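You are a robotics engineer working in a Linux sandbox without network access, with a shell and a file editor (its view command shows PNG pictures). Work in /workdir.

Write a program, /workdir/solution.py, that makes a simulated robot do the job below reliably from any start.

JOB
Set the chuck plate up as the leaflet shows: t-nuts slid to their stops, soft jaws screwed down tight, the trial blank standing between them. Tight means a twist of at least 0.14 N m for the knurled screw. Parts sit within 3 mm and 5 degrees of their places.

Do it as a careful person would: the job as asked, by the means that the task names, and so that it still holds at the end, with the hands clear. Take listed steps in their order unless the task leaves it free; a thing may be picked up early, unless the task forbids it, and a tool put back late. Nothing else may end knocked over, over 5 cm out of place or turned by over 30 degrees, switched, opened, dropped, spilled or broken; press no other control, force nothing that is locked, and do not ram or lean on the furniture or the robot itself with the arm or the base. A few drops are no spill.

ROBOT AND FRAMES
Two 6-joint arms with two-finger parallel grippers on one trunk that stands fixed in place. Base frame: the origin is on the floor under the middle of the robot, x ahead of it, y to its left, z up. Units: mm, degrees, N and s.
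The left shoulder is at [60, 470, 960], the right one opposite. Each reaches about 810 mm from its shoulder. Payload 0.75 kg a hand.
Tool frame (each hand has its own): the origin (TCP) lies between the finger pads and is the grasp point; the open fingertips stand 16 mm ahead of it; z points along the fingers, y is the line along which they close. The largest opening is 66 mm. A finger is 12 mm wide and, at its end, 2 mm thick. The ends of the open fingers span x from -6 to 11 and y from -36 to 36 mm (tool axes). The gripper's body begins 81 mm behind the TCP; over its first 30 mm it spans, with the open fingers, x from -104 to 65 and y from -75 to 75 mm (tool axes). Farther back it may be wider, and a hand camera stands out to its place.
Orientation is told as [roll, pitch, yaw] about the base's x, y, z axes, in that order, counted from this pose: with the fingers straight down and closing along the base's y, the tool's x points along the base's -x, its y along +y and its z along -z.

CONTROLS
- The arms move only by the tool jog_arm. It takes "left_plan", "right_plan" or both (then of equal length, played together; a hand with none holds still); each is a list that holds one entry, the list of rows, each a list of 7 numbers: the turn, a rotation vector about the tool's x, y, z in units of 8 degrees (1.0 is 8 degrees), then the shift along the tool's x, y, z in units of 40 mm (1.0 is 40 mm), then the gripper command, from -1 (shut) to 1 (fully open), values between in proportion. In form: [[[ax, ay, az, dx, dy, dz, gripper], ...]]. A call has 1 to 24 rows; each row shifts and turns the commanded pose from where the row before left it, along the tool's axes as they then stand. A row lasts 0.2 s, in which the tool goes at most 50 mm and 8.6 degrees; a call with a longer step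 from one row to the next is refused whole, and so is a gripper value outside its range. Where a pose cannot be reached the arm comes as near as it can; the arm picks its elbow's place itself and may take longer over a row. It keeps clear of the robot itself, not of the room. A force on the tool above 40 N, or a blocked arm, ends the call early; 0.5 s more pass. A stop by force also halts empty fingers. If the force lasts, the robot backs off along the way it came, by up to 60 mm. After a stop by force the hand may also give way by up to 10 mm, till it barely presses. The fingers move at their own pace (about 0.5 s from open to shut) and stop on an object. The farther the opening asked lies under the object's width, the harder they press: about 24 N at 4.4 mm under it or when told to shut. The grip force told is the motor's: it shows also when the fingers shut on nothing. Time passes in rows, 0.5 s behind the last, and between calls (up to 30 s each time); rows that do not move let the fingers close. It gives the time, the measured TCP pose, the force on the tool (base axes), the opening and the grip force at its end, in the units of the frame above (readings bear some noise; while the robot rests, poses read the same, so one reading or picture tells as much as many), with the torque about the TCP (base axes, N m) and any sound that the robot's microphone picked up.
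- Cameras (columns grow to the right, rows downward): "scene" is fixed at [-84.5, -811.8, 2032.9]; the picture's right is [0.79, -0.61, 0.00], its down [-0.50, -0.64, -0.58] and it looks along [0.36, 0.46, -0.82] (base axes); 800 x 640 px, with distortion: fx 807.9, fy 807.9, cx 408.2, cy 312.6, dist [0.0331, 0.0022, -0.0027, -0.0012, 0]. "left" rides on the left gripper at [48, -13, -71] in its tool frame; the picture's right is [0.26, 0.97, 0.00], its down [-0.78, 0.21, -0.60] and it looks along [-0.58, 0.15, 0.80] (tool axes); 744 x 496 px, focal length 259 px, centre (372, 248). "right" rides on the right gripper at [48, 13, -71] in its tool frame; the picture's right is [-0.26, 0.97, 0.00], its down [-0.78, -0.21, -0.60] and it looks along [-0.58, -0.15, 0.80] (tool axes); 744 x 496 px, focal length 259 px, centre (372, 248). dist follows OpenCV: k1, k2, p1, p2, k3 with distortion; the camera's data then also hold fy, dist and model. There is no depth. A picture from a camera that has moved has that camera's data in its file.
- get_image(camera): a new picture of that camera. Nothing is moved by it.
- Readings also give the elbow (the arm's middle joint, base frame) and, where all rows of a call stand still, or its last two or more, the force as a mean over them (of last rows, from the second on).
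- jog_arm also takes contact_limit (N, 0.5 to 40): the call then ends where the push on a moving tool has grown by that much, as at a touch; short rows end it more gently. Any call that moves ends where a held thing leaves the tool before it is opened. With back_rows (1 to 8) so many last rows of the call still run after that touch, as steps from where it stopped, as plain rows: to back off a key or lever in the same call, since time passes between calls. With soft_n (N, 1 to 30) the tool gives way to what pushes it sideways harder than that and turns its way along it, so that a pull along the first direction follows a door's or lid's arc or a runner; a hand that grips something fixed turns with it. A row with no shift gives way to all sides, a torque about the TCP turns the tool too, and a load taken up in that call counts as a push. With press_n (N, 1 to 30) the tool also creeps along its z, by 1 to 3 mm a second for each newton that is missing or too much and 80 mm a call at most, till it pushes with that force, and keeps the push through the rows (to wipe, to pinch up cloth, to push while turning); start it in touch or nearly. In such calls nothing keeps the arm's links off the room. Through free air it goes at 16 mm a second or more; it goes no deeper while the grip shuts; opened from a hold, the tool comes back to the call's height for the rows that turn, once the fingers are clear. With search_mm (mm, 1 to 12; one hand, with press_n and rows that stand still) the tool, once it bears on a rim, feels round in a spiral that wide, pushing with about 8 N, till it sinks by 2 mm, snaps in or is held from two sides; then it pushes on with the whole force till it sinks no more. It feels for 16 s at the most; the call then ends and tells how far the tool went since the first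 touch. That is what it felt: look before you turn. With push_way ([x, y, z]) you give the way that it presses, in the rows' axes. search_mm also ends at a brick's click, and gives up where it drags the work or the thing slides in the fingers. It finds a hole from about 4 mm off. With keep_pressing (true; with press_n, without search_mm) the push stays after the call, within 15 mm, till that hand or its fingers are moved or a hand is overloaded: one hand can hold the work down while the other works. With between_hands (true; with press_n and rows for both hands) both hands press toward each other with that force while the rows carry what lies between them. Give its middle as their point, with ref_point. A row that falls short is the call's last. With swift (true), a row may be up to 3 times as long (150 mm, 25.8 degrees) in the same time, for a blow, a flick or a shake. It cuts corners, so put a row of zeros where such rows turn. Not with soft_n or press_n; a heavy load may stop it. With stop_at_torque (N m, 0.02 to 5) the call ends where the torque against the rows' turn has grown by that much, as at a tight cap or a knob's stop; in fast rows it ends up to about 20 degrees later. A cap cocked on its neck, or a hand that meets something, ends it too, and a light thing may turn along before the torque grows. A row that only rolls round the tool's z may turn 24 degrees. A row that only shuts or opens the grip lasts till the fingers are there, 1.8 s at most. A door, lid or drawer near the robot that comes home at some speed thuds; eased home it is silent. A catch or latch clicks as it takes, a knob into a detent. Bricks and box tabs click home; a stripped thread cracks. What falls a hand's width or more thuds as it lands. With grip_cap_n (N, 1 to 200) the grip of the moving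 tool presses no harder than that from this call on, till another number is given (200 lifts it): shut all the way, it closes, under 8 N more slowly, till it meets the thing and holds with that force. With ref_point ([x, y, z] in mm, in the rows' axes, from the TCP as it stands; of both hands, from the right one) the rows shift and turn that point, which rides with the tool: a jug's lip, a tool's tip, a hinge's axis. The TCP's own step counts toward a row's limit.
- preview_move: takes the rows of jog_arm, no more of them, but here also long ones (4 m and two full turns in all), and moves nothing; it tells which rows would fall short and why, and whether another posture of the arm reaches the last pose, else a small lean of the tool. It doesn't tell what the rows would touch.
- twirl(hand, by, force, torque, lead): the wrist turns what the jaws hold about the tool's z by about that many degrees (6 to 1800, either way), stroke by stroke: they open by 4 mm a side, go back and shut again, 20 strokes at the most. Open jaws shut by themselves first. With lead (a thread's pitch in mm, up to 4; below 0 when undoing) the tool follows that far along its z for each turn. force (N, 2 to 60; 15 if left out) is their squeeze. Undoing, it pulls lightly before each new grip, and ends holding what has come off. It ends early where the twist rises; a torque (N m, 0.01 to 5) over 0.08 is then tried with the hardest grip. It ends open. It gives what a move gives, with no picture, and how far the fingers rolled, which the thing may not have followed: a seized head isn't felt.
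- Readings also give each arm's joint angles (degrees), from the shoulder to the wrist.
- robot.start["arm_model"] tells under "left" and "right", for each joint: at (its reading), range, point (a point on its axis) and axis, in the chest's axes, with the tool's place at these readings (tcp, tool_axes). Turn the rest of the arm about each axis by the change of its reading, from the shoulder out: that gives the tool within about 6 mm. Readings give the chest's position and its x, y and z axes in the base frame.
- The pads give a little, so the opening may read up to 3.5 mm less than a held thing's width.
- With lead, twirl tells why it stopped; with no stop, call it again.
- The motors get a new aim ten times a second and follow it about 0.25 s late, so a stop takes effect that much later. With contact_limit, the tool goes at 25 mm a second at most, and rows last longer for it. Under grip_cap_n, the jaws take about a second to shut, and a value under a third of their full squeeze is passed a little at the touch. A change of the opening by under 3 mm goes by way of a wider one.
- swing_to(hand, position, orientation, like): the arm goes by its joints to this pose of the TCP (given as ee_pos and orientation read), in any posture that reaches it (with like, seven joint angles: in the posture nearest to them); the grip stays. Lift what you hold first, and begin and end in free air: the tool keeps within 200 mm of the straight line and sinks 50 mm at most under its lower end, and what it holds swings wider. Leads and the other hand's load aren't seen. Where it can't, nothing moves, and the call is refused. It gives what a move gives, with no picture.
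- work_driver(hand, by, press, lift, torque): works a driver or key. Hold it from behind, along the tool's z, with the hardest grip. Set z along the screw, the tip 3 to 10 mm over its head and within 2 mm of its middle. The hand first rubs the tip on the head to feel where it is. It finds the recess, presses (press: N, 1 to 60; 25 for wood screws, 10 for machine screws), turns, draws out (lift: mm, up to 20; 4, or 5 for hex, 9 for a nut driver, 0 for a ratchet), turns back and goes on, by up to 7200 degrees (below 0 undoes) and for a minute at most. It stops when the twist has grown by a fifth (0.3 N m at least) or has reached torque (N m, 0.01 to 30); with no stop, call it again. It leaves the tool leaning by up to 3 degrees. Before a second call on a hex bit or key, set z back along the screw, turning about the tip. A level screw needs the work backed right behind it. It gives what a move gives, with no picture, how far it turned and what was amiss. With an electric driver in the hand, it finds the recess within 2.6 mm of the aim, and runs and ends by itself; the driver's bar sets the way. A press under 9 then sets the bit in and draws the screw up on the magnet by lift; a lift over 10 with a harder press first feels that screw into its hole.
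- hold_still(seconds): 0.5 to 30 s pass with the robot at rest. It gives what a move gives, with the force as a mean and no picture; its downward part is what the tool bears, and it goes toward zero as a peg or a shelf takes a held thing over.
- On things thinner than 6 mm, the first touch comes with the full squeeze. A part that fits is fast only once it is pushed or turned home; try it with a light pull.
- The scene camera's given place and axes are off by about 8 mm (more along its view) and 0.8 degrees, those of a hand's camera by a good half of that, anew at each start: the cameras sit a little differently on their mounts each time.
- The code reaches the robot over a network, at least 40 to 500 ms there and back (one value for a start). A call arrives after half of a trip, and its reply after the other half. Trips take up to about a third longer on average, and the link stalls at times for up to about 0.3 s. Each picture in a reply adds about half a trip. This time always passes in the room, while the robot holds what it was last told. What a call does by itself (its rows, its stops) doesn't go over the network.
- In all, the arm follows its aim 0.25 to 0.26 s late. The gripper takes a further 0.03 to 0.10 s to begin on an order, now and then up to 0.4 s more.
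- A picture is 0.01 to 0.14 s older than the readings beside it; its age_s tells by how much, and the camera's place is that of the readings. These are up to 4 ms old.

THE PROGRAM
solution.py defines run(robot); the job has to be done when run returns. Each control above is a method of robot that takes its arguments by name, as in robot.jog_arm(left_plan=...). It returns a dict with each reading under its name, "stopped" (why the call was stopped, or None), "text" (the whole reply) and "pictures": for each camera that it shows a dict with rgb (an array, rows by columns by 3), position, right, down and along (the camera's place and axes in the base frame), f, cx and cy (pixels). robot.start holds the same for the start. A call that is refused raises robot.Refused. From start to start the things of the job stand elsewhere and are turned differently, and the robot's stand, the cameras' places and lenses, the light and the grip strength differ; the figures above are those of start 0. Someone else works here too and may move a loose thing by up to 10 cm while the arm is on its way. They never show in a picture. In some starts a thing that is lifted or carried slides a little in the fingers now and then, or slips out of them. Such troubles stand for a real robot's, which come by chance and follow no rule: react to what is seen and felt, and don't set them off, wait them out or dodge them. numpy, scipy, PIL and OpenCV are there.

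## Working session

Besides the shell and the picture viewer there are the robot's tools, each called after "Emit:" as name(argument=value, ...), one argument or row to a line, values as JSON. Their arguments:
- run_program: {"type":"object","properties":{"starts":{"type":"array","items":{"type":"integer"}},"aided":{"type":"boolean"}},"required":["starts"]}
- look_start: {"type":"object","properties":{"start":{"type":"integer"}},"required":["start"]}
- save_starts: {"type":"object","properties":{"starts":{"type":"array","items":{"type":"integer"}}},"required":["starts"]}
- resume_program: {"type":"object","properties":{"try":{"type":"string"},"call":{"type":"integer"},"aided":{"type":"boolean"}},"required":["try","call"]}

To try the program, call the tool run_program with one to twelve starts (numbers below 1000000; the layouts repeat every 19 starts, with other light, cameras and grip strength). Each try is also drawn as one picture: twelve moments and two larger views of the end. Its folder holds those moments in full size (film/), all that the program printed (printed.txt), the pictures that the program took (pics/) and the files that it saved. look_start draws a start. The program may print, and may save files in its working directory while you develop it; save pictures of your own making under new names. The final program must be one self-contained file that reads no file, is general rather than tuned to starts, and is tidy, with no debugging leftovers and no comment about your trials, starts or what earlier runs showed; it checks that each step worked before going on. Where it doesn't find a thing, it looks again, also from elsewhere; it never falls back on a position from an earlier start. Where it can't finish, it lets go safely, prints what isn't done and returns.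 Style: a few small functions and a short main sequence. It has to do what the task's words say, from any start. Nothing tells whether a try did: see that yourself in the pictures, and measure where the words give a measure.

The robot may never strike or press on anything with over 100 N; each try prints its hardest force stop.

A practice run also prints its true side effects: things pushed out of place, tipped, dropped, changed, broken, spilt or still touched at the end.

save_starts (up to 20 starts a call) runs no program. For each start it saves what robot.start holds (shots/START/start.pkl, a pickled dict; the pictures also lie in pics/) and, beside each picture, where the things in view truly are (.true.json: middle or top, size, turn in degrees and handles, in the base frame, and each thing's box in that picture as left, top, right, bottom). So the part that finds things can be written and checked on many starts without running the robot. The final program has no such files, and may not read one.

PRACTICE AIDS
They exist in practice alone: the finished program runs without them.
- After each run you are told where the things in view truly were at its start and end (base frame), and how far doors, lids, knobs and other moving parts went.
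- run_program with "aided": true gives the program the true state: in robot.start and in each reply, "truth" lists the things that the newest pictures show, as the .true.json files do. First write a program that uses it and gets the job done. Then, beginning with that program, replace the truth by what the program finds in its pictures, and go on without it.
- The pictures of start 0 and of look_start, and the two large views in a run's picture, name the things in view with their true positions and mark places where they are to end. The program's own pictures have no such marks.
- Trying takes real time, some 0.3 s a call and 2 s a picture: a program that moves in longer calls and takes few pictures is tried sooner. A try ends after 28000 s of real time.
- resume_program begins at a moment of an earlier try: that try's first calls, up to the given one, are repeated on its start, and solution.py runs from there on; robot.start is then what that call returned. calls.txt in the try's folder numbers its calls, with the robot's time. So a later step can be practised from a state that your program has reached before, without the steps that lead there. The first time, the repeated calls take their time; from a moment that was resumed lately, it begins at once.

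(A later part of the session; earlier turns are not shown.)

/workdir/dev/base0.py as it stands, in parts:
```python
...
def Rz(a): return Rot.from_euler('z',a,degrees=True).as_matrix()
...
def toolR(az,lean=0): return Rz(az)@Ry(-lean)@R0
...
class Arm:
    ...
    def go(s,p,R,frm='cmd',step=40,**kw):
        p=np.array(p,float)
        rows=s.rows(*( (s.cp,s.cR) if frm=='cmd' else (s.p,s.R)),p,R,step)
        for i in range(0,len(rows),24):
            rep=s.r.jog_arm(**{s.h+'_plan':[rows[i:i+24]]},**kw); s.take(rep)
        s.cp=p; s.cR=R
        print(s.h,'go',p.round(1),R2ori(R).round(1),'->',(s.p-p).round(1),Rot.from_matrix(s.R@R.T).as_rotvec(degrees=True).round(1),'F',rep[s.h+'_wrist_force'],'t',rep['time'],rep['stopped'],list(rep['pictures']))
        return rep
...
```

View /workdir/v/m.jpg

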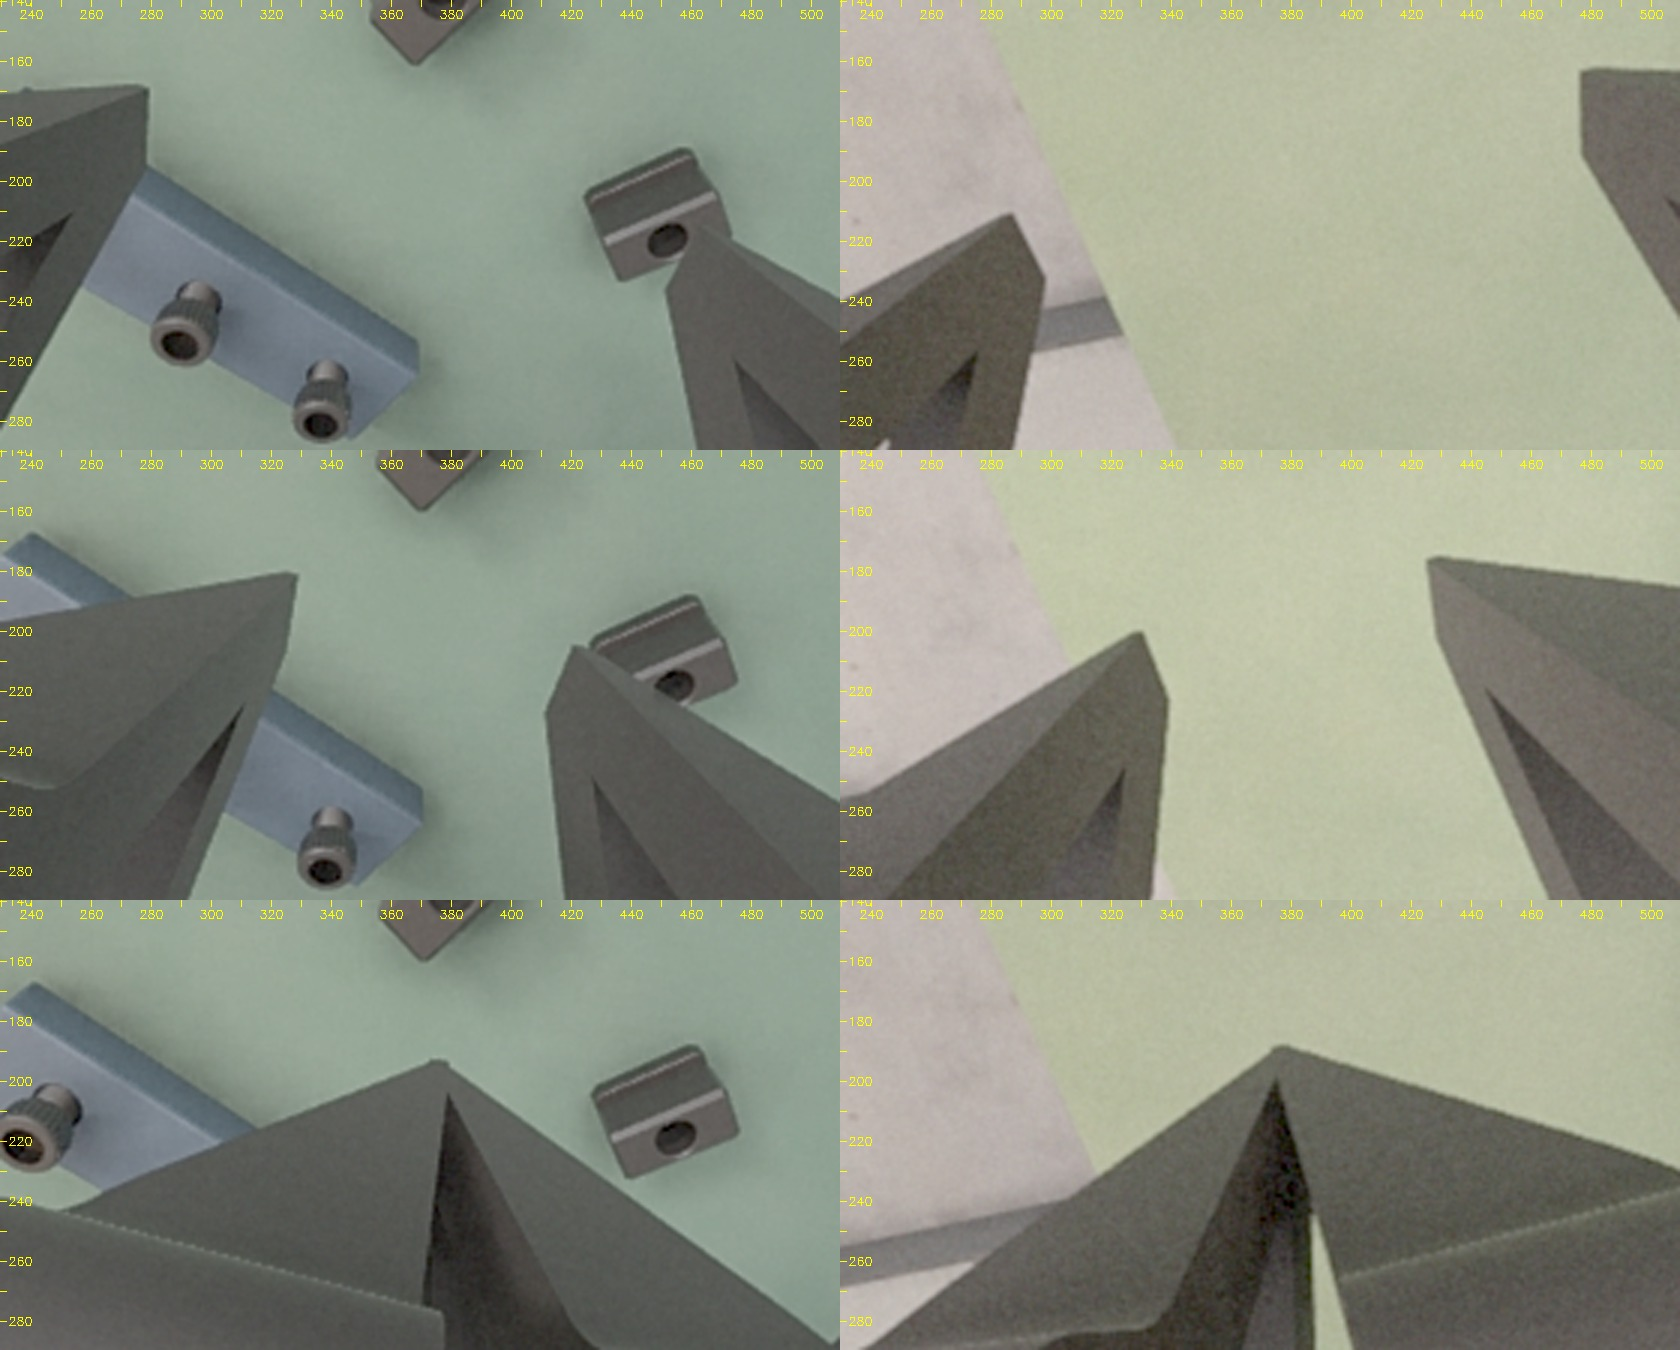

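View /workdir/v/m2.jpg

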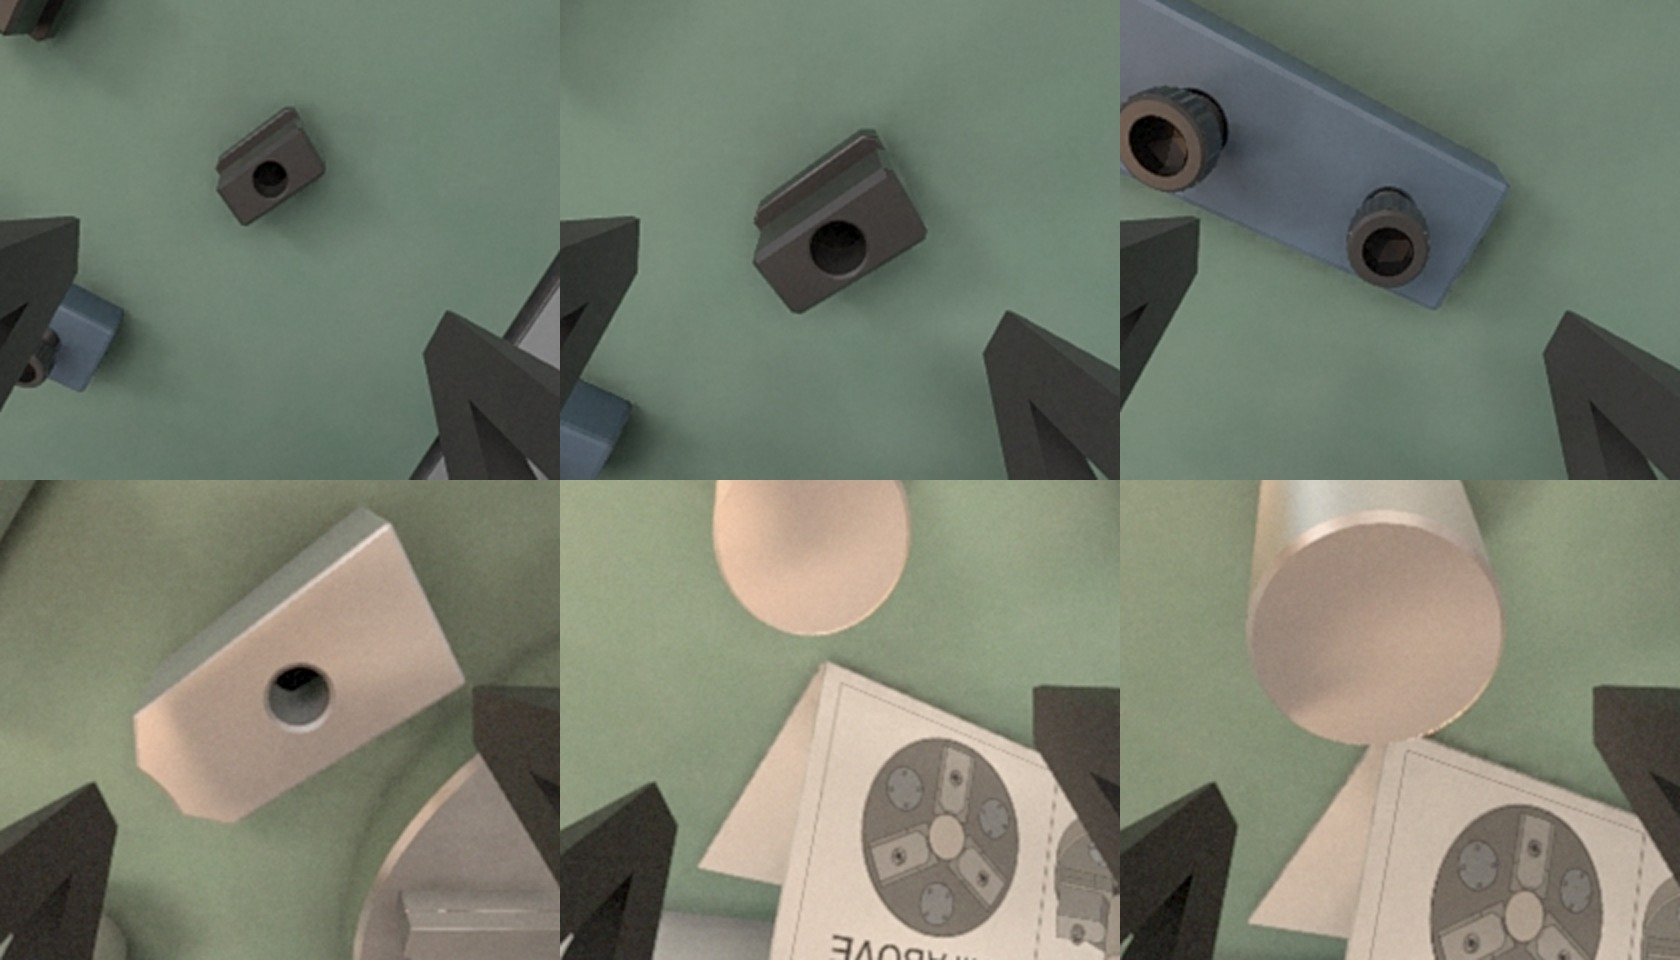

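```bash
cd /workdir; ls; ls dev runs; cat dev/base0.py dev/kin.py dev/v1.py
```

```text
dev
pics
runs
shots
solution.py
start0
v
dev:
base0.py
cams3.pkl
crop.py
e1.py
e2.py
e3.py
e4.py
e5.py
f1.py
g1.py
g2.py
g3.py
k1.py
k2.py
kin.py
kobs.pkl
mont.py
reach.py
t.py
top.py
v1.py

runs:
002_start17
003_start3
004_start3
004_start8
005_start3
006_start3
007_start17
007_start2
007_start5
007_start7
import numpy as np, pickle, time
from scipy.spatial.transform import Rotation as Rot
R0=np.diag([-1.,1,-1])
def ori2R(o): return Rot.from_euler('xyz',o,degrees=True).as_matrix()@R0
def R2ori(R): return Rot.from_matrix(R@R0).as_euler('xyz',degrees=True)
def Rz(a): return Rot.from_euler('z',a,degrees=True).as_matrix()
def Ry(a): return Rot.from_euler('y',a,degrees=True).as_matrix()
def toolR(az,lean=0): return Rz(az)@Ry(-lean)@R0
LOG=[]
class Arm:
    def __init__(s,robot,h):
        s.r=robot; s.h=h; s.g=1.0; s.take(robot.start); s.cp=s.p.copy(); s.cR=s.R.copy()
    def take(s,rep):
        s.rep=rep; s.p=np.array(rep[s.h+'_ee_pos']); s.R=ori2R(rep[s.h+'_orientation'])
    def rows(s,p0,R0_,p,R,step=40,astep=7,n=None):
        rv=Rot.from_matrix(R0_.T@R).as_rotvec(degrees=True)
        n=n or int(max(1,np.ceil(np.linalg.norm(p-p0)/step),np.ceil(np.linalg.norm(rv)/astep)))
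        out=[]
        for i in range(n):
            Ri=R0_@Rot.from_rotvec(rv*i/n,degrees=True).as_matrix()
            out.append([*(rv/n/8),*(Ri.T@(p-p0)/n/40),s.g])
        return [[float(v) for v in r] for r in out]
    def go(s,p,R,frm='cmd',step=40,**kw):
        p=np.array(p,float)
        rows=s.rows(*( (s.cp,s.cR) if frm=='cmd' else (s.p,s.R)),p,R,step)
        for i in range(0,len(rows),24):
            rep=s.r.jog_arm(**{s.h+'_plan':[rows[i:i+24]]},**kw); s.take(rep)
        s.cp=p; s.cR=R
        print(s.h,'go',p.round(1),R2ori(R).round(1),'->',(s.p-p).round(1),Rot.from_matrix(s.R@R.T).as_rotvec(degrees=True).round(1),'F',rep[s.h+'_wrist_force'],'t',rep['time'],rep['stopped'],list(rep['pictures']))
        return rep
    def pic(s,tag,cam=None):
        rep=s.r.get_image(camera=cam or s.h); LOG.append((tag,{k:v for k,v in rep.items()})); return rep
def save(): pickle.dump(LOG,open('log.pkl','wb'))
def rot(axis,deg):
    return Rot.from_rotvec(np.asarray(axis,float)*np.radians(deg)).as_matrix()
EX,EY,EZ=np.eye(3)
UP=np.array([59.5,0,300.]); FORE=300.; HAND=199.7
def fk(h,q):
    s=1 if h=='right' else -1
    R=rot(EZ,s*q[0])@rot(EY,q[1]); p=np.array([60,-470*s,960.])+R@UP
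    R=R@rot(EY,q[2]); p=p+R[:,2]*FORE
    R=R@rot(EZ,s*q[3])@rot(EY,q[4])@rot(EZ,s*q[5])
    return p+R[:,2]*HAND,R
def ik(h,p,R):
    s=1 if h=='right' else -1
    w=p-R[:,2]*HAND-np.array([60,-470*s,960.])
    az=np.degrees(np.arctan2(w[1],w[0])); r=np.hypot(w[0],w[1]); d=np.linalg.norm(w); a=np.linalg.norm(UP)
    c=(d*d-a*a-FORE**2)/(2*a*FORE)
    if c>1: return None
    bend=np.arccos(c); off=np.degrees(np.arctan2(UP[0],UP[2]))
    q1=np.degrees(np.arctan2(r,w[2])-np.arctan2(FORE*np.sin(bend),a+FORE*np.cos(bend)))-off
    q2=np.degrees(bend)+off
    e=Rot.from_matrix((rot(EZ,az)@rot(EY,q1+q2)).T@R).as_euler('ZYZ',degrees=True)
    return np.array([s*az,q1,q2,s*e[0],e[1],s*e[2]])
def q6(rep,h): return np.delete(np.array(rep[h+'_joint angles']),2)
import numpy as np, cv2, pickle, sys
from scipy.spatial.transform import Rotation as Rot
from scipy.optimize import least_squares
from scipy import ndimage as ndi
sys.path.insert(0,'dev'); from mont import mont; from crop import crop
np.set_printoptions(suppress=True,linewidth=200,precision=2)
exec(open('dev/base0.py').read()); exec(open('dev/kin.py').read())
def pose(p,R=np.eye(3)):
    T=np.eye(4); T[:3,:3]=R; T[:3,3]=p; return T
def inv(T): return pose(-T[:3,:3].T@T[:3,3],T[:3,:3].T)
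def apply(T,X): return np.asarray(X,float)@T[:3,:3].T+T[:3,3]
def twist(x): return pose(x[:3],Rot.from_rotvec(x[3:6],degrees=True).as_matrix())
def untwist(T): return np.r_[T[:3,3],Rot.from_matrix(T[:3,:3]).as_rotvec(degrees=True)]
def flat(x,y,z,yaw): return pose([x,y,z],Rz(yaw))
class View:
    def __init__(s,p):
        s.rgb=p['rgb']; s.f=p['f']; s.c=np.array([p['cx'],p['cy']])
        s.read=pose(p['position'],Rot.from_matrix(np.array([p['right'],p['down'],p['along']]).T).as_matrix())
        s.log=np.log(s.rgb.astype(np.float32).mean(2)+8)
    def pix(s,X): return X[...,:2]/np.maximum(X[...,2:],1)*s.f+s.c
    def rect(s,img,T,half,k):
        g=np.arange(-half*k,half*k+1)/k; X=np.stack([*np.meshgrid(g,g),np.zeros((len(g),)*2)],-1)
        uv=s.pix(apply(T,X)).astype(np.float32)
        return cv2.remap(img,uv[...,0],uv[...,1],cv2.INTER_CUBIC)
RINGS=np.array([[72*np.cos(a)+17*np.cos(a+b),72*np.sin(a)+17*np.sin(a+b),0] for a in np.radians([60,180,300]) for b in np.radians([45,135,225,315])])
def find_rings(v,T,half,k=3,thr=.72):
    top=v.rect(v.log,T,half,k); n=int(4.2*k); y,x=np.mgrid[-n:n+1,-n:n+1]/k; r=np.hypot(x,y)
    m=(r<4.2).astype(np.float32); t=-np.exp(-((r-2.3)/0.75)**2); t=((t-t[m>0].mean())*m); t=(t/np.linalg.norm(t)).astype(np.float32)
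    top=top-top.mean()
    f=lambda a,b:cv2.filter2D(a,-1,b)
    var=f(top*top,m)-f(top,m)**2/m.sum(); s=f(top,t)/np.sqrt(np.maximum(var,0)+m.sum()*.015**2)
    ys,xs=np.nonzero((s==cv2.dilate(s,np.ones((15,15))))[1:-1,1:-1]&(s[1:-1,1:-1]>thr)); ys+=1; xs+=1
    dx=(s[ys,xs+1]-s[ys,xs-1])/2/(2*s[ys,xs]-s[ys,xs+1]-s[ys,xs-1]); dy=(s[ys+1,xs]-s[ys-1,xs])/2/(2*s[ys,xs]-s[ys+1,xs]-s[ys-1,xs])
    return np.c_[(xs+dx)/k-half,(ys+dy)/k-half,xs*0],s[ys,xs]
def plate_pose(v,T):
    P,sc=find_rings(v,T,135,thr=.6)
    if len(P)<4: return None
    z=P[:,0]+1j*P[:,1]; M=RINGS[:,0]+1j*RINGS[:,1]; best=None
    for i in range(len(z)):
        for j in range(i):
            a=(z[i]-z[j])/(M[:,None]-M+1e-9); b=z[i]-a*M[:,None]
            ok=(abs(abs(a)-1)<.15)&(abs(np.angle(a))<.3)&(abs(b)<45)
            for aa,bb in zip(a[ok],b[ok]):
                d=abs(z[:,None]-(aa*M+bb)); s=np.maximum(0,1-(d.min(0)/7)**2).sum()
                if best is None or s>best[0]: best=s,d
    if best is None: return None
    d=best[1]; ids=np.nonzero(d.min(0)<7)[0]; uv=v.pix(apply(T,P[d.argmin(0)[ids]]))
    for it in range(2):
        if len(ids)<4: return None
        T0=T; r=least_squares(lambda x:np.r_[(v.pix(apply(T0@twist(x),RINGS[ids]))-uv).ravel(),x*.003],np.zeros(6),loss='cauchy',f_scale=[1,.2][it])
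        T=T0@twist(r.x)
        if it==0:
            P,sc=find_rings(v,T,100); d=np.linalg.norm(P[:,None]-RINGS,axis=2)
            if len(P)==0: return None
            ids=np.nonzero(d.min(0)<2.5)[0]; uv=v.pix(apply(T,P[d.argmin(0)[ids]]))
    e=np.linalg.norm(r.fun[:-6].reshape(-1,2),axis=1)
    return T,ids[e<.5],uv[e<.5],e
```

View /workdir/start0/pics/000_scene.png

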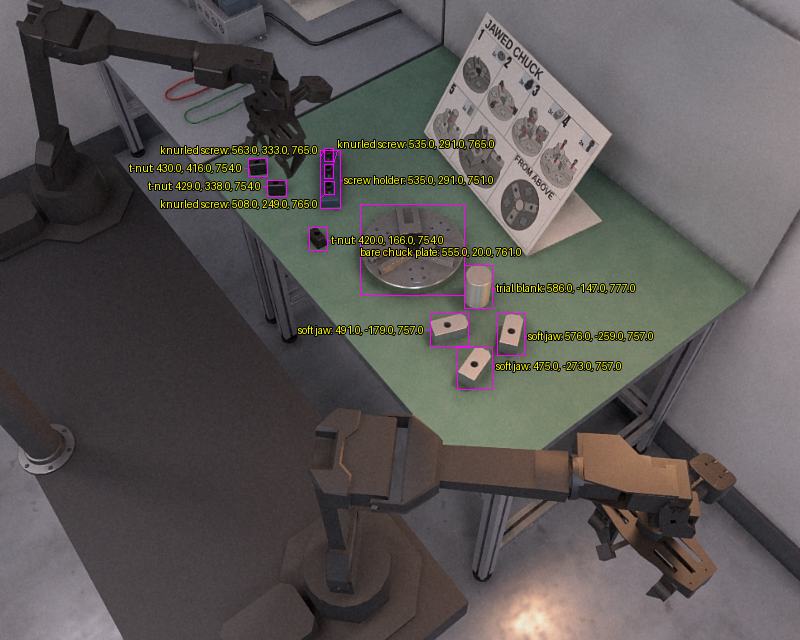

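```bash
cd /workdir; cat dev/e4.py; echo ------; cat dev/e5.py; echo -----; cat dev/k2.py; cat dev/mont.py dev/crop.py
```

```text
def settle(A,p,R,n=4):
    p=np.array(p,float)
    A.go(p,R)
    off=np.zeros(3)
    for i in range(n):
        e=p-A.p
        if np.linalg.norm(e)<1.5: break
        off+=e*0.8; A.go(p+off,R)
def grip(A,g,**kw):
    A.g=g; rep=A.r.jog_arm(**{A.h+'_plan':[[[0,0,0,0,0,0,g]]*3]},**kw); A.take(rep); print('grip',rep[A.h+'_finger_gap'],rep[A.h+'_grasp_force'],rep[A.h+'_wrist_force'])
def look(tag,A,cams):
    for c in cams:
        rep=A.r.get_image(camera=c); LOG.append((tag+'_'+c,dict(rep),dict(A.rep)))

def run(robot):
    L=Arm(robot,'left')
    C=np.array([447,160,0.]); a=np.radians(103); u=np.array([np.cos(a),np.sin(a),0]); v=np.array([-u[1],u[0],0])
    L.g=-1
    P=C+u*80-v*45-[5,7,0]
    L.go(P+[0,0,880],toolR(-30)); settle(L,P+[0,0,815],toolR(-30))
    settle(L,P+[0,0,790],toolR(-30))
    for i in range(14):
        r=L.go(L.cp+v*8,toolR(-30),step=4)
        if i%3==2: r2=robot.get_image(camera='left'); print([ (t['centre'],t['yaw']) for t in r2['truth'] if 'plate' in t['name']])
        if r['stopped']: break
    L.go(L.p-v*15,L.cR); L.go(L.cp+[0,0,120],L.cR); look('d4',L,['left','scene'])
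------
def settle(A,p,R,n=4):
    p=np.array(p,float)
    A.go(p,R)
    off=np.zeros(3)
    for i in range(n):
        e=p-A.p
        if np.linalg.norm(e)<1.5: break
        off+=e*0.8; A.go(p+off,R)
def grip(A,g,**kw):
    A.g=g; rep=A.r.jog_arm(**{A.h+'_plan':[[[0,0,0,0,0,0,g]]*3]},**kw); A.take(rep); print('grip',rep[A.h+'_finger_gap'],rep[A.h+'_grasp_force'],rep[A.h+'_wrist_force'])
def look(tag,A,cams):
    for c in cams:
        rep=A.r.get_image(camera=c); LOG.append((tag+'_'+c,dict(rep),dict(A.rep),A.cp.copy(),A.cR.copy()))

import builtins
def run(robot):
    global print
    print=lambda *a:None
    rng=np.random.default_rng(1)
    T={}
    for t in robot.start['truth']: T.setdefault(t['name'],[]).append(t)
    LOG.append(('truth',T))
    C=np.array(T['bare chuck plate'][0]['centre']); C[2]=0
    arms={h:Arm(robot,h) for h in('left','right')}
    for h,s in(('right',-1),('left',1)):
        A=arms[h]; A.go([330,s*400,1000],toolR(0))
    for h,s,n in(('left',1,22),('right',-1,8)):
        A=arms[h]; sh=np.array([60,470*s,0]); d=C-sh; az0=np.degrees(np.arctan2(d[1],d[0]))
        A.go([400,s*330,900],toolR(0)); look('open',A,[h])
        for g in(0,-1):
            grip(A,g); look('g%d'%g,A,[h])
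        grip(A,1)
        for t in T['t-nut' if h=='left' else 'soft jaw'][:2]+T['knurled screw' if h=='left' else 'trial blank'][:1]:
            P=np.array(t['centre']); 
            for le in range(0,40,5):
                R=toolR(np.degrees(np.arctan2(*(P-sh)[1::-1])),le)
                if np.linalg.norm(P+[0,0,40]-R[:,2]*200-sh-[0,0,960])<585: break
            A.go(P+[0,0,130],R); look('hi '+t['name'],A,[h]); A.go(P+[0,0,t['size'][2]/2+35],R); look('lo '+t['name'],A,[h]); A.go(P+[0,0,130],R)
        poses=[]
        while len(poses)<n:
            az=az0+rng.uniform(-150,150)*(1 if h=='left' else .4); le=rng.uniform(-25,25)
            R=toolR(az,le); p=C+[rng.uniform(-70,70),rng.uniform(-70,70),rng.uniform(850,910)]
            p=p-R[:,2]*[1,1,0]*60
            q=ik(h,p,R)
            if q is None or q[2]<42 or abs(q[5])>165: continue
            poses.append((az,p,R))
        poses.sort(key=lambda a:a[0])
        A.go(C+[-100,s*100,950],toolR((az0+poses[0][0])/2))
        for az,p,R in poses:
            A.go(p,R); look('plate',A,[h])
        A.go(C+[-100,s*100,950],toolR((az0+poses[-1][0])/2))
        A.go([330,s*400,1000],toolR(0))
    save()
-----
exec(open('dev/v1.py').read())
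O=pickle.load(open('dev/kobs.pkl','rb'))
def cam0(h):
    s=1 if h=='left' else -1
    R=Rot.from_matrix(np.array([[0.257*s,0.966,0],[-0.775,0.206*s,-0.597],[-0.577,0.153*s,0.802]]).T).as_matrix()
    return pose([48,-13*s,-71],R)
def model(h,q,x,mode):
    dq=x[:6].copy()
    if 'g' in mode:
        a1=np.radians(q[1]+11.2); a2=np.radians(q[1]+q[2]); 
        p,R=fk(h,q); s=np.array([60,470 if h=='left' else -470]); 
        w=p-R[:,2]*HAND; u=(w[:2]-s); r=np.linalg.norm(u); u/=r
        lh=(R[:2,2]@u)
        dq[1]+=x[12]*(r+60*lh-500)/500; dq[2]+=x[13]*(np.sin(a2)+.2*lh-1); dq[4]+=x[14]*lh
    T=pose(*fk(h,q+dq))
    if 'b' in mode: T=pose([60,470 if h=='left' else -470,960])@twist(x[15:21])@pose([-60,-470 if h=='left' else 470,-960])@T
    return T
for (s,h),obs in O.items():
  for mode in('','g','gb'):
    obs=[o for o in obs if len(o['ids'])>=6]
    Q=[ik(h,np.array(o['rep'][h+'_ee_pos']),ori2R(o['rep'][h+'_orientation'])) for o in obs]
    def res(x,raw=False):
        out=[]
        for o,q in zip(obs,Q):
            T=model(h,q,x,mode); C=T@cam0(h)@twist(x[6:12]); M=o['W']@inv(o['T'])
            out.append(np.r_[(C@inv(cam0(h)))[:3,3]-(M@inv(cam0(h)))[:3,3],Rot.from_matrix(C[:3,:3]@M[:3,:3].T).as_rotvec(degrees=True)*3])
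        if raw: return np.array(out)
        return np.r_[np.ravel(out),x[:6]/10,x[6:9]/8,x[9:12]/1,x[12:15]/5,x[15:18]/10,x[18:]/3]
    r=least_squares(res,np.zeros(21)); e=res(r.x,True)
    print(s,h,mode,'dq',r.x[:6],'cam',r.x[6:12],'g',r.x[12:15],'b',r.x[15:],'rms',e.std(0)/[1,1,1,3,3,3])
import sys,cv2,numpy as np
def mont(ims,cols=2,out='v/m.jpg',sc=1):
    ims=[cv2.resize(i,None,fx=sc,fy=sc,interpolation=cv2.INTER_CUBIC if sc>1 else cv2.INTER_AREA) for i in ims]
    h=max(i.shape[0] for i in ims); w=max(i.shape[1] for i in ims)
    ims=[cv2.copyMakeBorder(i,0,h-i.shape[0],0,w-i.shape[1],cv2.BORDER_CONSTANT) for i in ims]
    while len(ims)%cols: ims.append(ims[0]*0)
    cv2.imwrite(out,np.vstack([np.hstack(ims[i:i+cols]) for i in range(0,len(ims),cols)]),[cv2.IMWRITE_JPEG_QUALITY,92])
if __name__=='__main__':
    mont([cv2.imread(f) for f in sys.argv[4:]],int(sys.argv[2]),sys.argv[1],float(sys.argv[3]))
import sys,cv2,numpy as np
def crop(im,x0,y0,x1,y1,k,gamma=1,grid=10):
    c=im[y0:y1,x0:x1]
    c=(255*(c/255.)**gamma).astype(np.uint8)
    c=cv2.resize(c,None,fx=k,fy=k,interpolation=cv2.INTER_CUBIC)
    if grid:
        for x in range(-(-x0//grid)*grid,x1,grid):
            X=int((x-x0+.5)*k); cv2.line(c,(X,0),(X,6),(0,255,255),1)
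            if x%(2*grid)==0: cv2.putText(c,str(x),(X-12,18),0,.4,(0,255,255),1)
        for y in range(-(-y0//grid)*grid,y1,grid):
            Y=int((y-y0+.5)*k); cv2.line(c,(0,Y),(6,Y),(0,255,255),1)
            if y%(2*grid)==0: cv2.putText(c,str(y),(8,Y+4),0,.4,(0,255,255),1)
    return c
if __name__=='__main__':
    a=sys.argv; cv2.imwrite(a[1],crop(cv2.imread(a[2]),*map(int,a[3:8]),float(a[8]) if len(a)>8 else 1))
```

```bash
cd /workdir; python3 -c "
import json,glob,numpy as np
for s in range(19):
    T={}
    for f in glob.glob(f'shots/{s}/pics/*.true.json'):
        d=json.load(open(f))
        d=d if isinstance(d,list) else d.get('things',d)
        for t in d:
            T[(t['name'],tuple(t['centre']))]=t
    out={}
    for (n,c),t in T.items(): out.setdefault(n,[]).append((int(c[0]),int(c[1]),t.get('yaw')))
    print(s, {k[:9]:v for k,v in sorted(out.items())})
"
```

```text
0 {'bare chuc': [(555, 20, 180.0)], 'knurled s': [(563, 333, -124.0), (535, 291, -124.0), (508, 249, -124.0)], 'screw hol': [(535, 291, -124.0)], 'soft jaw': [(491, -179, 159.0), (576, -259, -142.0), (475, -273, -161.0)], 't-nut': [(430, 416, -29.0), (429, 338, -36.0), (420, 166, -92.0)], 'trial bla': [(586, -147, 58.0)]}
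1 {'bare chuc': [(536, 123, 0.0)], 'knurled s': [(553, 484, -109.0), (537, 436, -109.0), (521, 389, -109.0)], 'screw hol': [(537, 436, -109.0)], 'soft jaw': [(422, -101, 172.0), (560, -183, 179.0), (471, -220, 19.0)], 't-nut': [(380, 445, -14.0), (456, 441, 13.0), (461, 276, 15.0)], 'trial bla': [(644, -141, 104.0)]}
2 {'bare chuc': [(458, 85, 180.0)], 'knurled s': [(564, 345, -98.0), (557, 295, -98.0), (550, 246, -98.0)], 'leaflet': [(734, 41, -98.0)], 'screw hol': [(557, 295, -98.0)], 'soft jaw': [(297, -22, -170.0), (311, -187, -179.0), (437, -292, -149.0)], 't-nut': [(405, 462, -32.0), (279, 383, 157.0), (351, 287, 0.0)], 'trial bla': [(553, -153, -156.0)]}
3 {'bare chuc': [(447, 160, -17.0)], 'knurled s': [(491, 450, -90.0), (491, 400, -90.0), (492, 350, -90.0)], 'leaflet': [(753, 219, -76.0)], 'screw hol': [(491, 400, -90.0)], 'soft jaw': [(395, -26, 157.0), (401, -152, -154.0), (337, -276, 145.0)], 't-nut': [(341, 447, -48.0), (346, 385, -30.0), (406, 391, -9.0)], 'trial bla': [(506, -34, 77.0)]}
4 {'bare chuc': [(492, -9, -59.0)], 'knurled s': [(596, 281, -117.0), (574, 237, -117.0), (551, 192, -117.0)], 'screw hol': [(574, 237, -117.0)], 'soft jaw': [(496, -245, 13.0), (333, -244, -178.0), (342, -312, -168.0)], 't-nut': [(422, 395, 28.0), (429, 322, -5.0), (357, 239, -84.0)], 'trial bla': [(604, -257, -19.0)]}
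5 {'bare chuc': [(453, 91, -59.0)], 'knurled s': [(469, 401, -92.0), (468, 352, -92.0), (466, 302, -92.0)], 'leaflet': [(783, -22, -81.0)], 'screw hol': [(468, 352, -92.0)], 'soft jaw': [(344, -128, 143.0), (448, -191, 121.0), (345, -292, -173.0)], 't-nut': [(407, 292, 31.0), (293, 377, 65.0), (332, 282, -10.0)], 'trial bla': [(554, -128, -97.0)]}
6 {'bare chuc': [(503, 58, 37.0)], 'knurled s': [(503, 412, -120.0), (478, 368, -120.0), (453, 325, -120.0)], 'screw hol': [(478, 368, -120.0)], 'soft jaw': [(377, -136, -169.0), (402, -232, -179.0), (512, -232, 161.0)], 't-nut': [(360, 427, 145.0), (439, 241, 26.0), (357, 268, -10.0)], 'trial bla': [(494, -150, -161.0)]}
7 {'bare chuc': [(455, 70, 180.0)], 'knurled s': [(523, 353, -105.0), (510, 305, -105.0), (496, 256, -105.0)], 'screw hol': [(510, 305, -105.0)], 'soft jaw': [(314, -79, -162.0), (452, -85, 156.0), (457, -172, 165.0)], 't-nut': [(394, 337, -23.0), (430, 426, 141.0), (306, 221, 27.0)], 'trial bla': [(586, -102, 118.0)]}
8 {'bare chuc': [(555, 70, 180.0)], 'knurled s': [(651, 359, -119.0), (627, 315, -119.0), (602, 272, -119.0)], 'screw hol': [(627, 315, -119.0)], 'soft jaw': [(414, -99, -156.0), (569, -268, -159.0), (396, -207, 174.0)], 't-nut': [(400, 438, -2.0), (414, 348, 2.0), (521, 336, -52.0)], 'trial bla': [(583, -96, 6.0)]}
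9 {'bare chuc': [(555, 170, 180.0)], 'green plu': [(621, 781, -90.0), (621, 829, -90.0)], 'green sen': [(483, 805, None)], 'knurled s': [(601, 471, -74.0), (615, 423, -74.0), (629, 375, -74.0)], 'red plug': [(581, 876, -90.0)], 'soft jaw': [(395, 37, 167.0), (551, -94, 176.0), (511, -203, 22.0)], 't-nut': [(508, 525, -36.0), (408, 313, -17.0), (497, 414, -124.0)], 'trial bla': [(542, -9, 117.0)]}
10 {'bare chuc': [(510, 33, -19.0)], 'green plu': [(571, 729, -90.0), (571, 681, -90.0)], 'green sen': [(433, 705, None)], 'knurled s': [(551, 330, -101.0), (541, 281, -101.0), (532, 232, -101.0)], 'red plug': [(531, 776, -90.0)], 'soft jaw': [(377, -149, 166.0), (352, -231, -169.0), (451, -326, -162.0)], 't-nut': [(457, 383, 9.0), (324, 366, -36.0), (460, 279, -56.0)], 'trial bla': [(494, -150, 98.0)]}
11 {'bare chuc': [(455, 20, 180.0)], 'knurled s': [(450, 367, -54.0), (479, 327, -54.0), (509, 287, -54.0)], 'screw hol': [(479, 327, -54.0)], 'soft jaw': [(373, -185, -143.0), (346, -270, 155.0), (488, -369, -153.0)], 't-nut': [(346, 367, -22.0), (274, 269, -2.0), (349, 263, -135.0)], 'trial bla': [(532, -213, 59.0)]}
12 {'bare chuc': [(455, 70, 180.0)], 'knurled s': [(482, 390, -63.0), (505, 345, -63.0), (527, 300, -63.0)], 'screw hol': [(505, 345, -63.0)], 'soft jaw': [(462, -175, -19.0), (438, -96, 166.0), (299, -258, -149.0)], 't-nut': [(323, 448, 106.0), (273, 285, -23.0), (420, 307, 105.0)], 'trial bla': [(586, -164, -114.0)]}
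13 {'bare chuc': [(461, 103, -42.0)], 'knurled s': [(513, 400, -117.0), (490, 356, -117.0), (468, 311, -117.0)], 'screw hol': [(490, 356, -117.0)], 'soft jaw': [(398, -103, 169.0), (400, -170, 178.0), (472, -272, 147.0)], 't-nut': [(338, 447, -15.0), (317, 385, -17.0), (374, 386, -103.0)], 'trial bla': [(490, -107, -69.0)]}
14 {'bare chuc': [(541, 147, 113.0)], 'knurled s': [(604, 444, -89.0), (606, 394, -89.0), (607, 344, -89.0)], 'screw hol': [(606, 394, -89.0)], 'soft jaw': [(446, -84, 163.0), (561, -218, -173.0), (405, -229, 145.0)], 't-nut': [(514, 361, 5.0), (446, 443, -14.0), (434, 345, -5.0)], 'trial bla': [(667, -170, -22.0)]}
15 {'bare chuc': [(505, 70, 180.0)], 'knurled s': [(511, 441, -112.0), (492, 394, -112.0), (473, 348, -112.0)], 'screw hol': [(492, 394, -112.0)], 'soft jaw': [(353, -51, 94.0), (458, -213, 13.0), (509, -277, 177.0)], 't-nut': [(368, 433, -33.0), (343, 354, 13.0), (343, 175, 177.0)], 'trial bla': [(530, -138, 83.0)]}
16 {'bare chuc': [(441, 106, -104.0)], 'knurled s': [(426, 384, -84.0), (431, 334, -84.0), (436, 284, -84.0)], 'screw hol': [(431, 334, -84.0)], 'soft jaw': [(442, -87, -18.0), (303, -179, -173.0), (314, -276, 157.0)], 't-nut': [(403, 509, 2.0), (334, 438, 26.0), (342, 282, 19.0)], 'trial bla': [(558, -138, 104.0)]}
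17 {'bare chuc': [(405, 20, 180.0)], 'knurled s': [(475, 334, -64.0), (498, 289, -64.0), (520, 245, -64.0)], 'leaflet': [(735, 106, -97.0)], 'screw hol': [(498, 289, -64.0)], 'soft jaw': [(421, -222, -103.0), (318, -199, 2.0), (294, -309, -167.0)], 't-nut': [(341, 238, 5.0), (331, 162, 10.0), (271, 231, -8.0)], 'trial bla': [(523, -192, 105.0)]}
18 {'bare chuc': [(555, 120, 180.0)], 'knurled s': [(546, 493, -86.0), (550, 443, -86.0), (554, 393, -86.0)], 'screw hol': [(550, 443, -86.0)], 'soft jaw': [(402, -41, 37.0), (478, -176, 176.0), (550, -254, -159.0)], 't-nut': [(475, 468, -15.0), (478, 298, -106.0), (395, 208, 30.0)], 'trial bla': [(571, -51, 59.0)]}
```

```bash
cd /workdir; cat > dev/e6.py <<'E'
def settle(A,p,R,n=4):
    p=np.array(p,float)
    A.go(p,R)
    off=np.zeros(3)
    for i in range(n):
        e=p-A.p
        if np.linalg.norm(e)<1.5: break
        off+=e*0.8; A.go(p+off,R)
def run(robot):
    L=Arm(robot,'left')
    C=np.array([447,160,0.]); a=np.radians(103); u=np.array([np.cos(a),np.sin(a),0]); v=np.array([-u[1],u[0],0])
    L.g=-1
    P=C+u*70-v*45-[5,7,0]
    L.go(P+[0,0,880],toolR(-30)); settle(L,P+[0,0,815],toolR(-30))
    settle(L,P+[0,0,790],toolR(-30))
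    for i in range(10):
        if i>4: v=Rz(8)@v
        r=L.go(L.cp+v*18,toolR(-30),step=6)
        r2=robot.get_image(camera='left'); print([ (t['centre'],t['yaw']) for t in r2['truth'] if 'plate' in t['name']])
        if r['stopped']: break
    L.go(L.p-v*15,L.cR); L.go(L.cp+[0,0,120],L.cR)
E
cat dev/base0.py dev/kin.py dev/e6.py > solution.py
```

```text
(no output)
```

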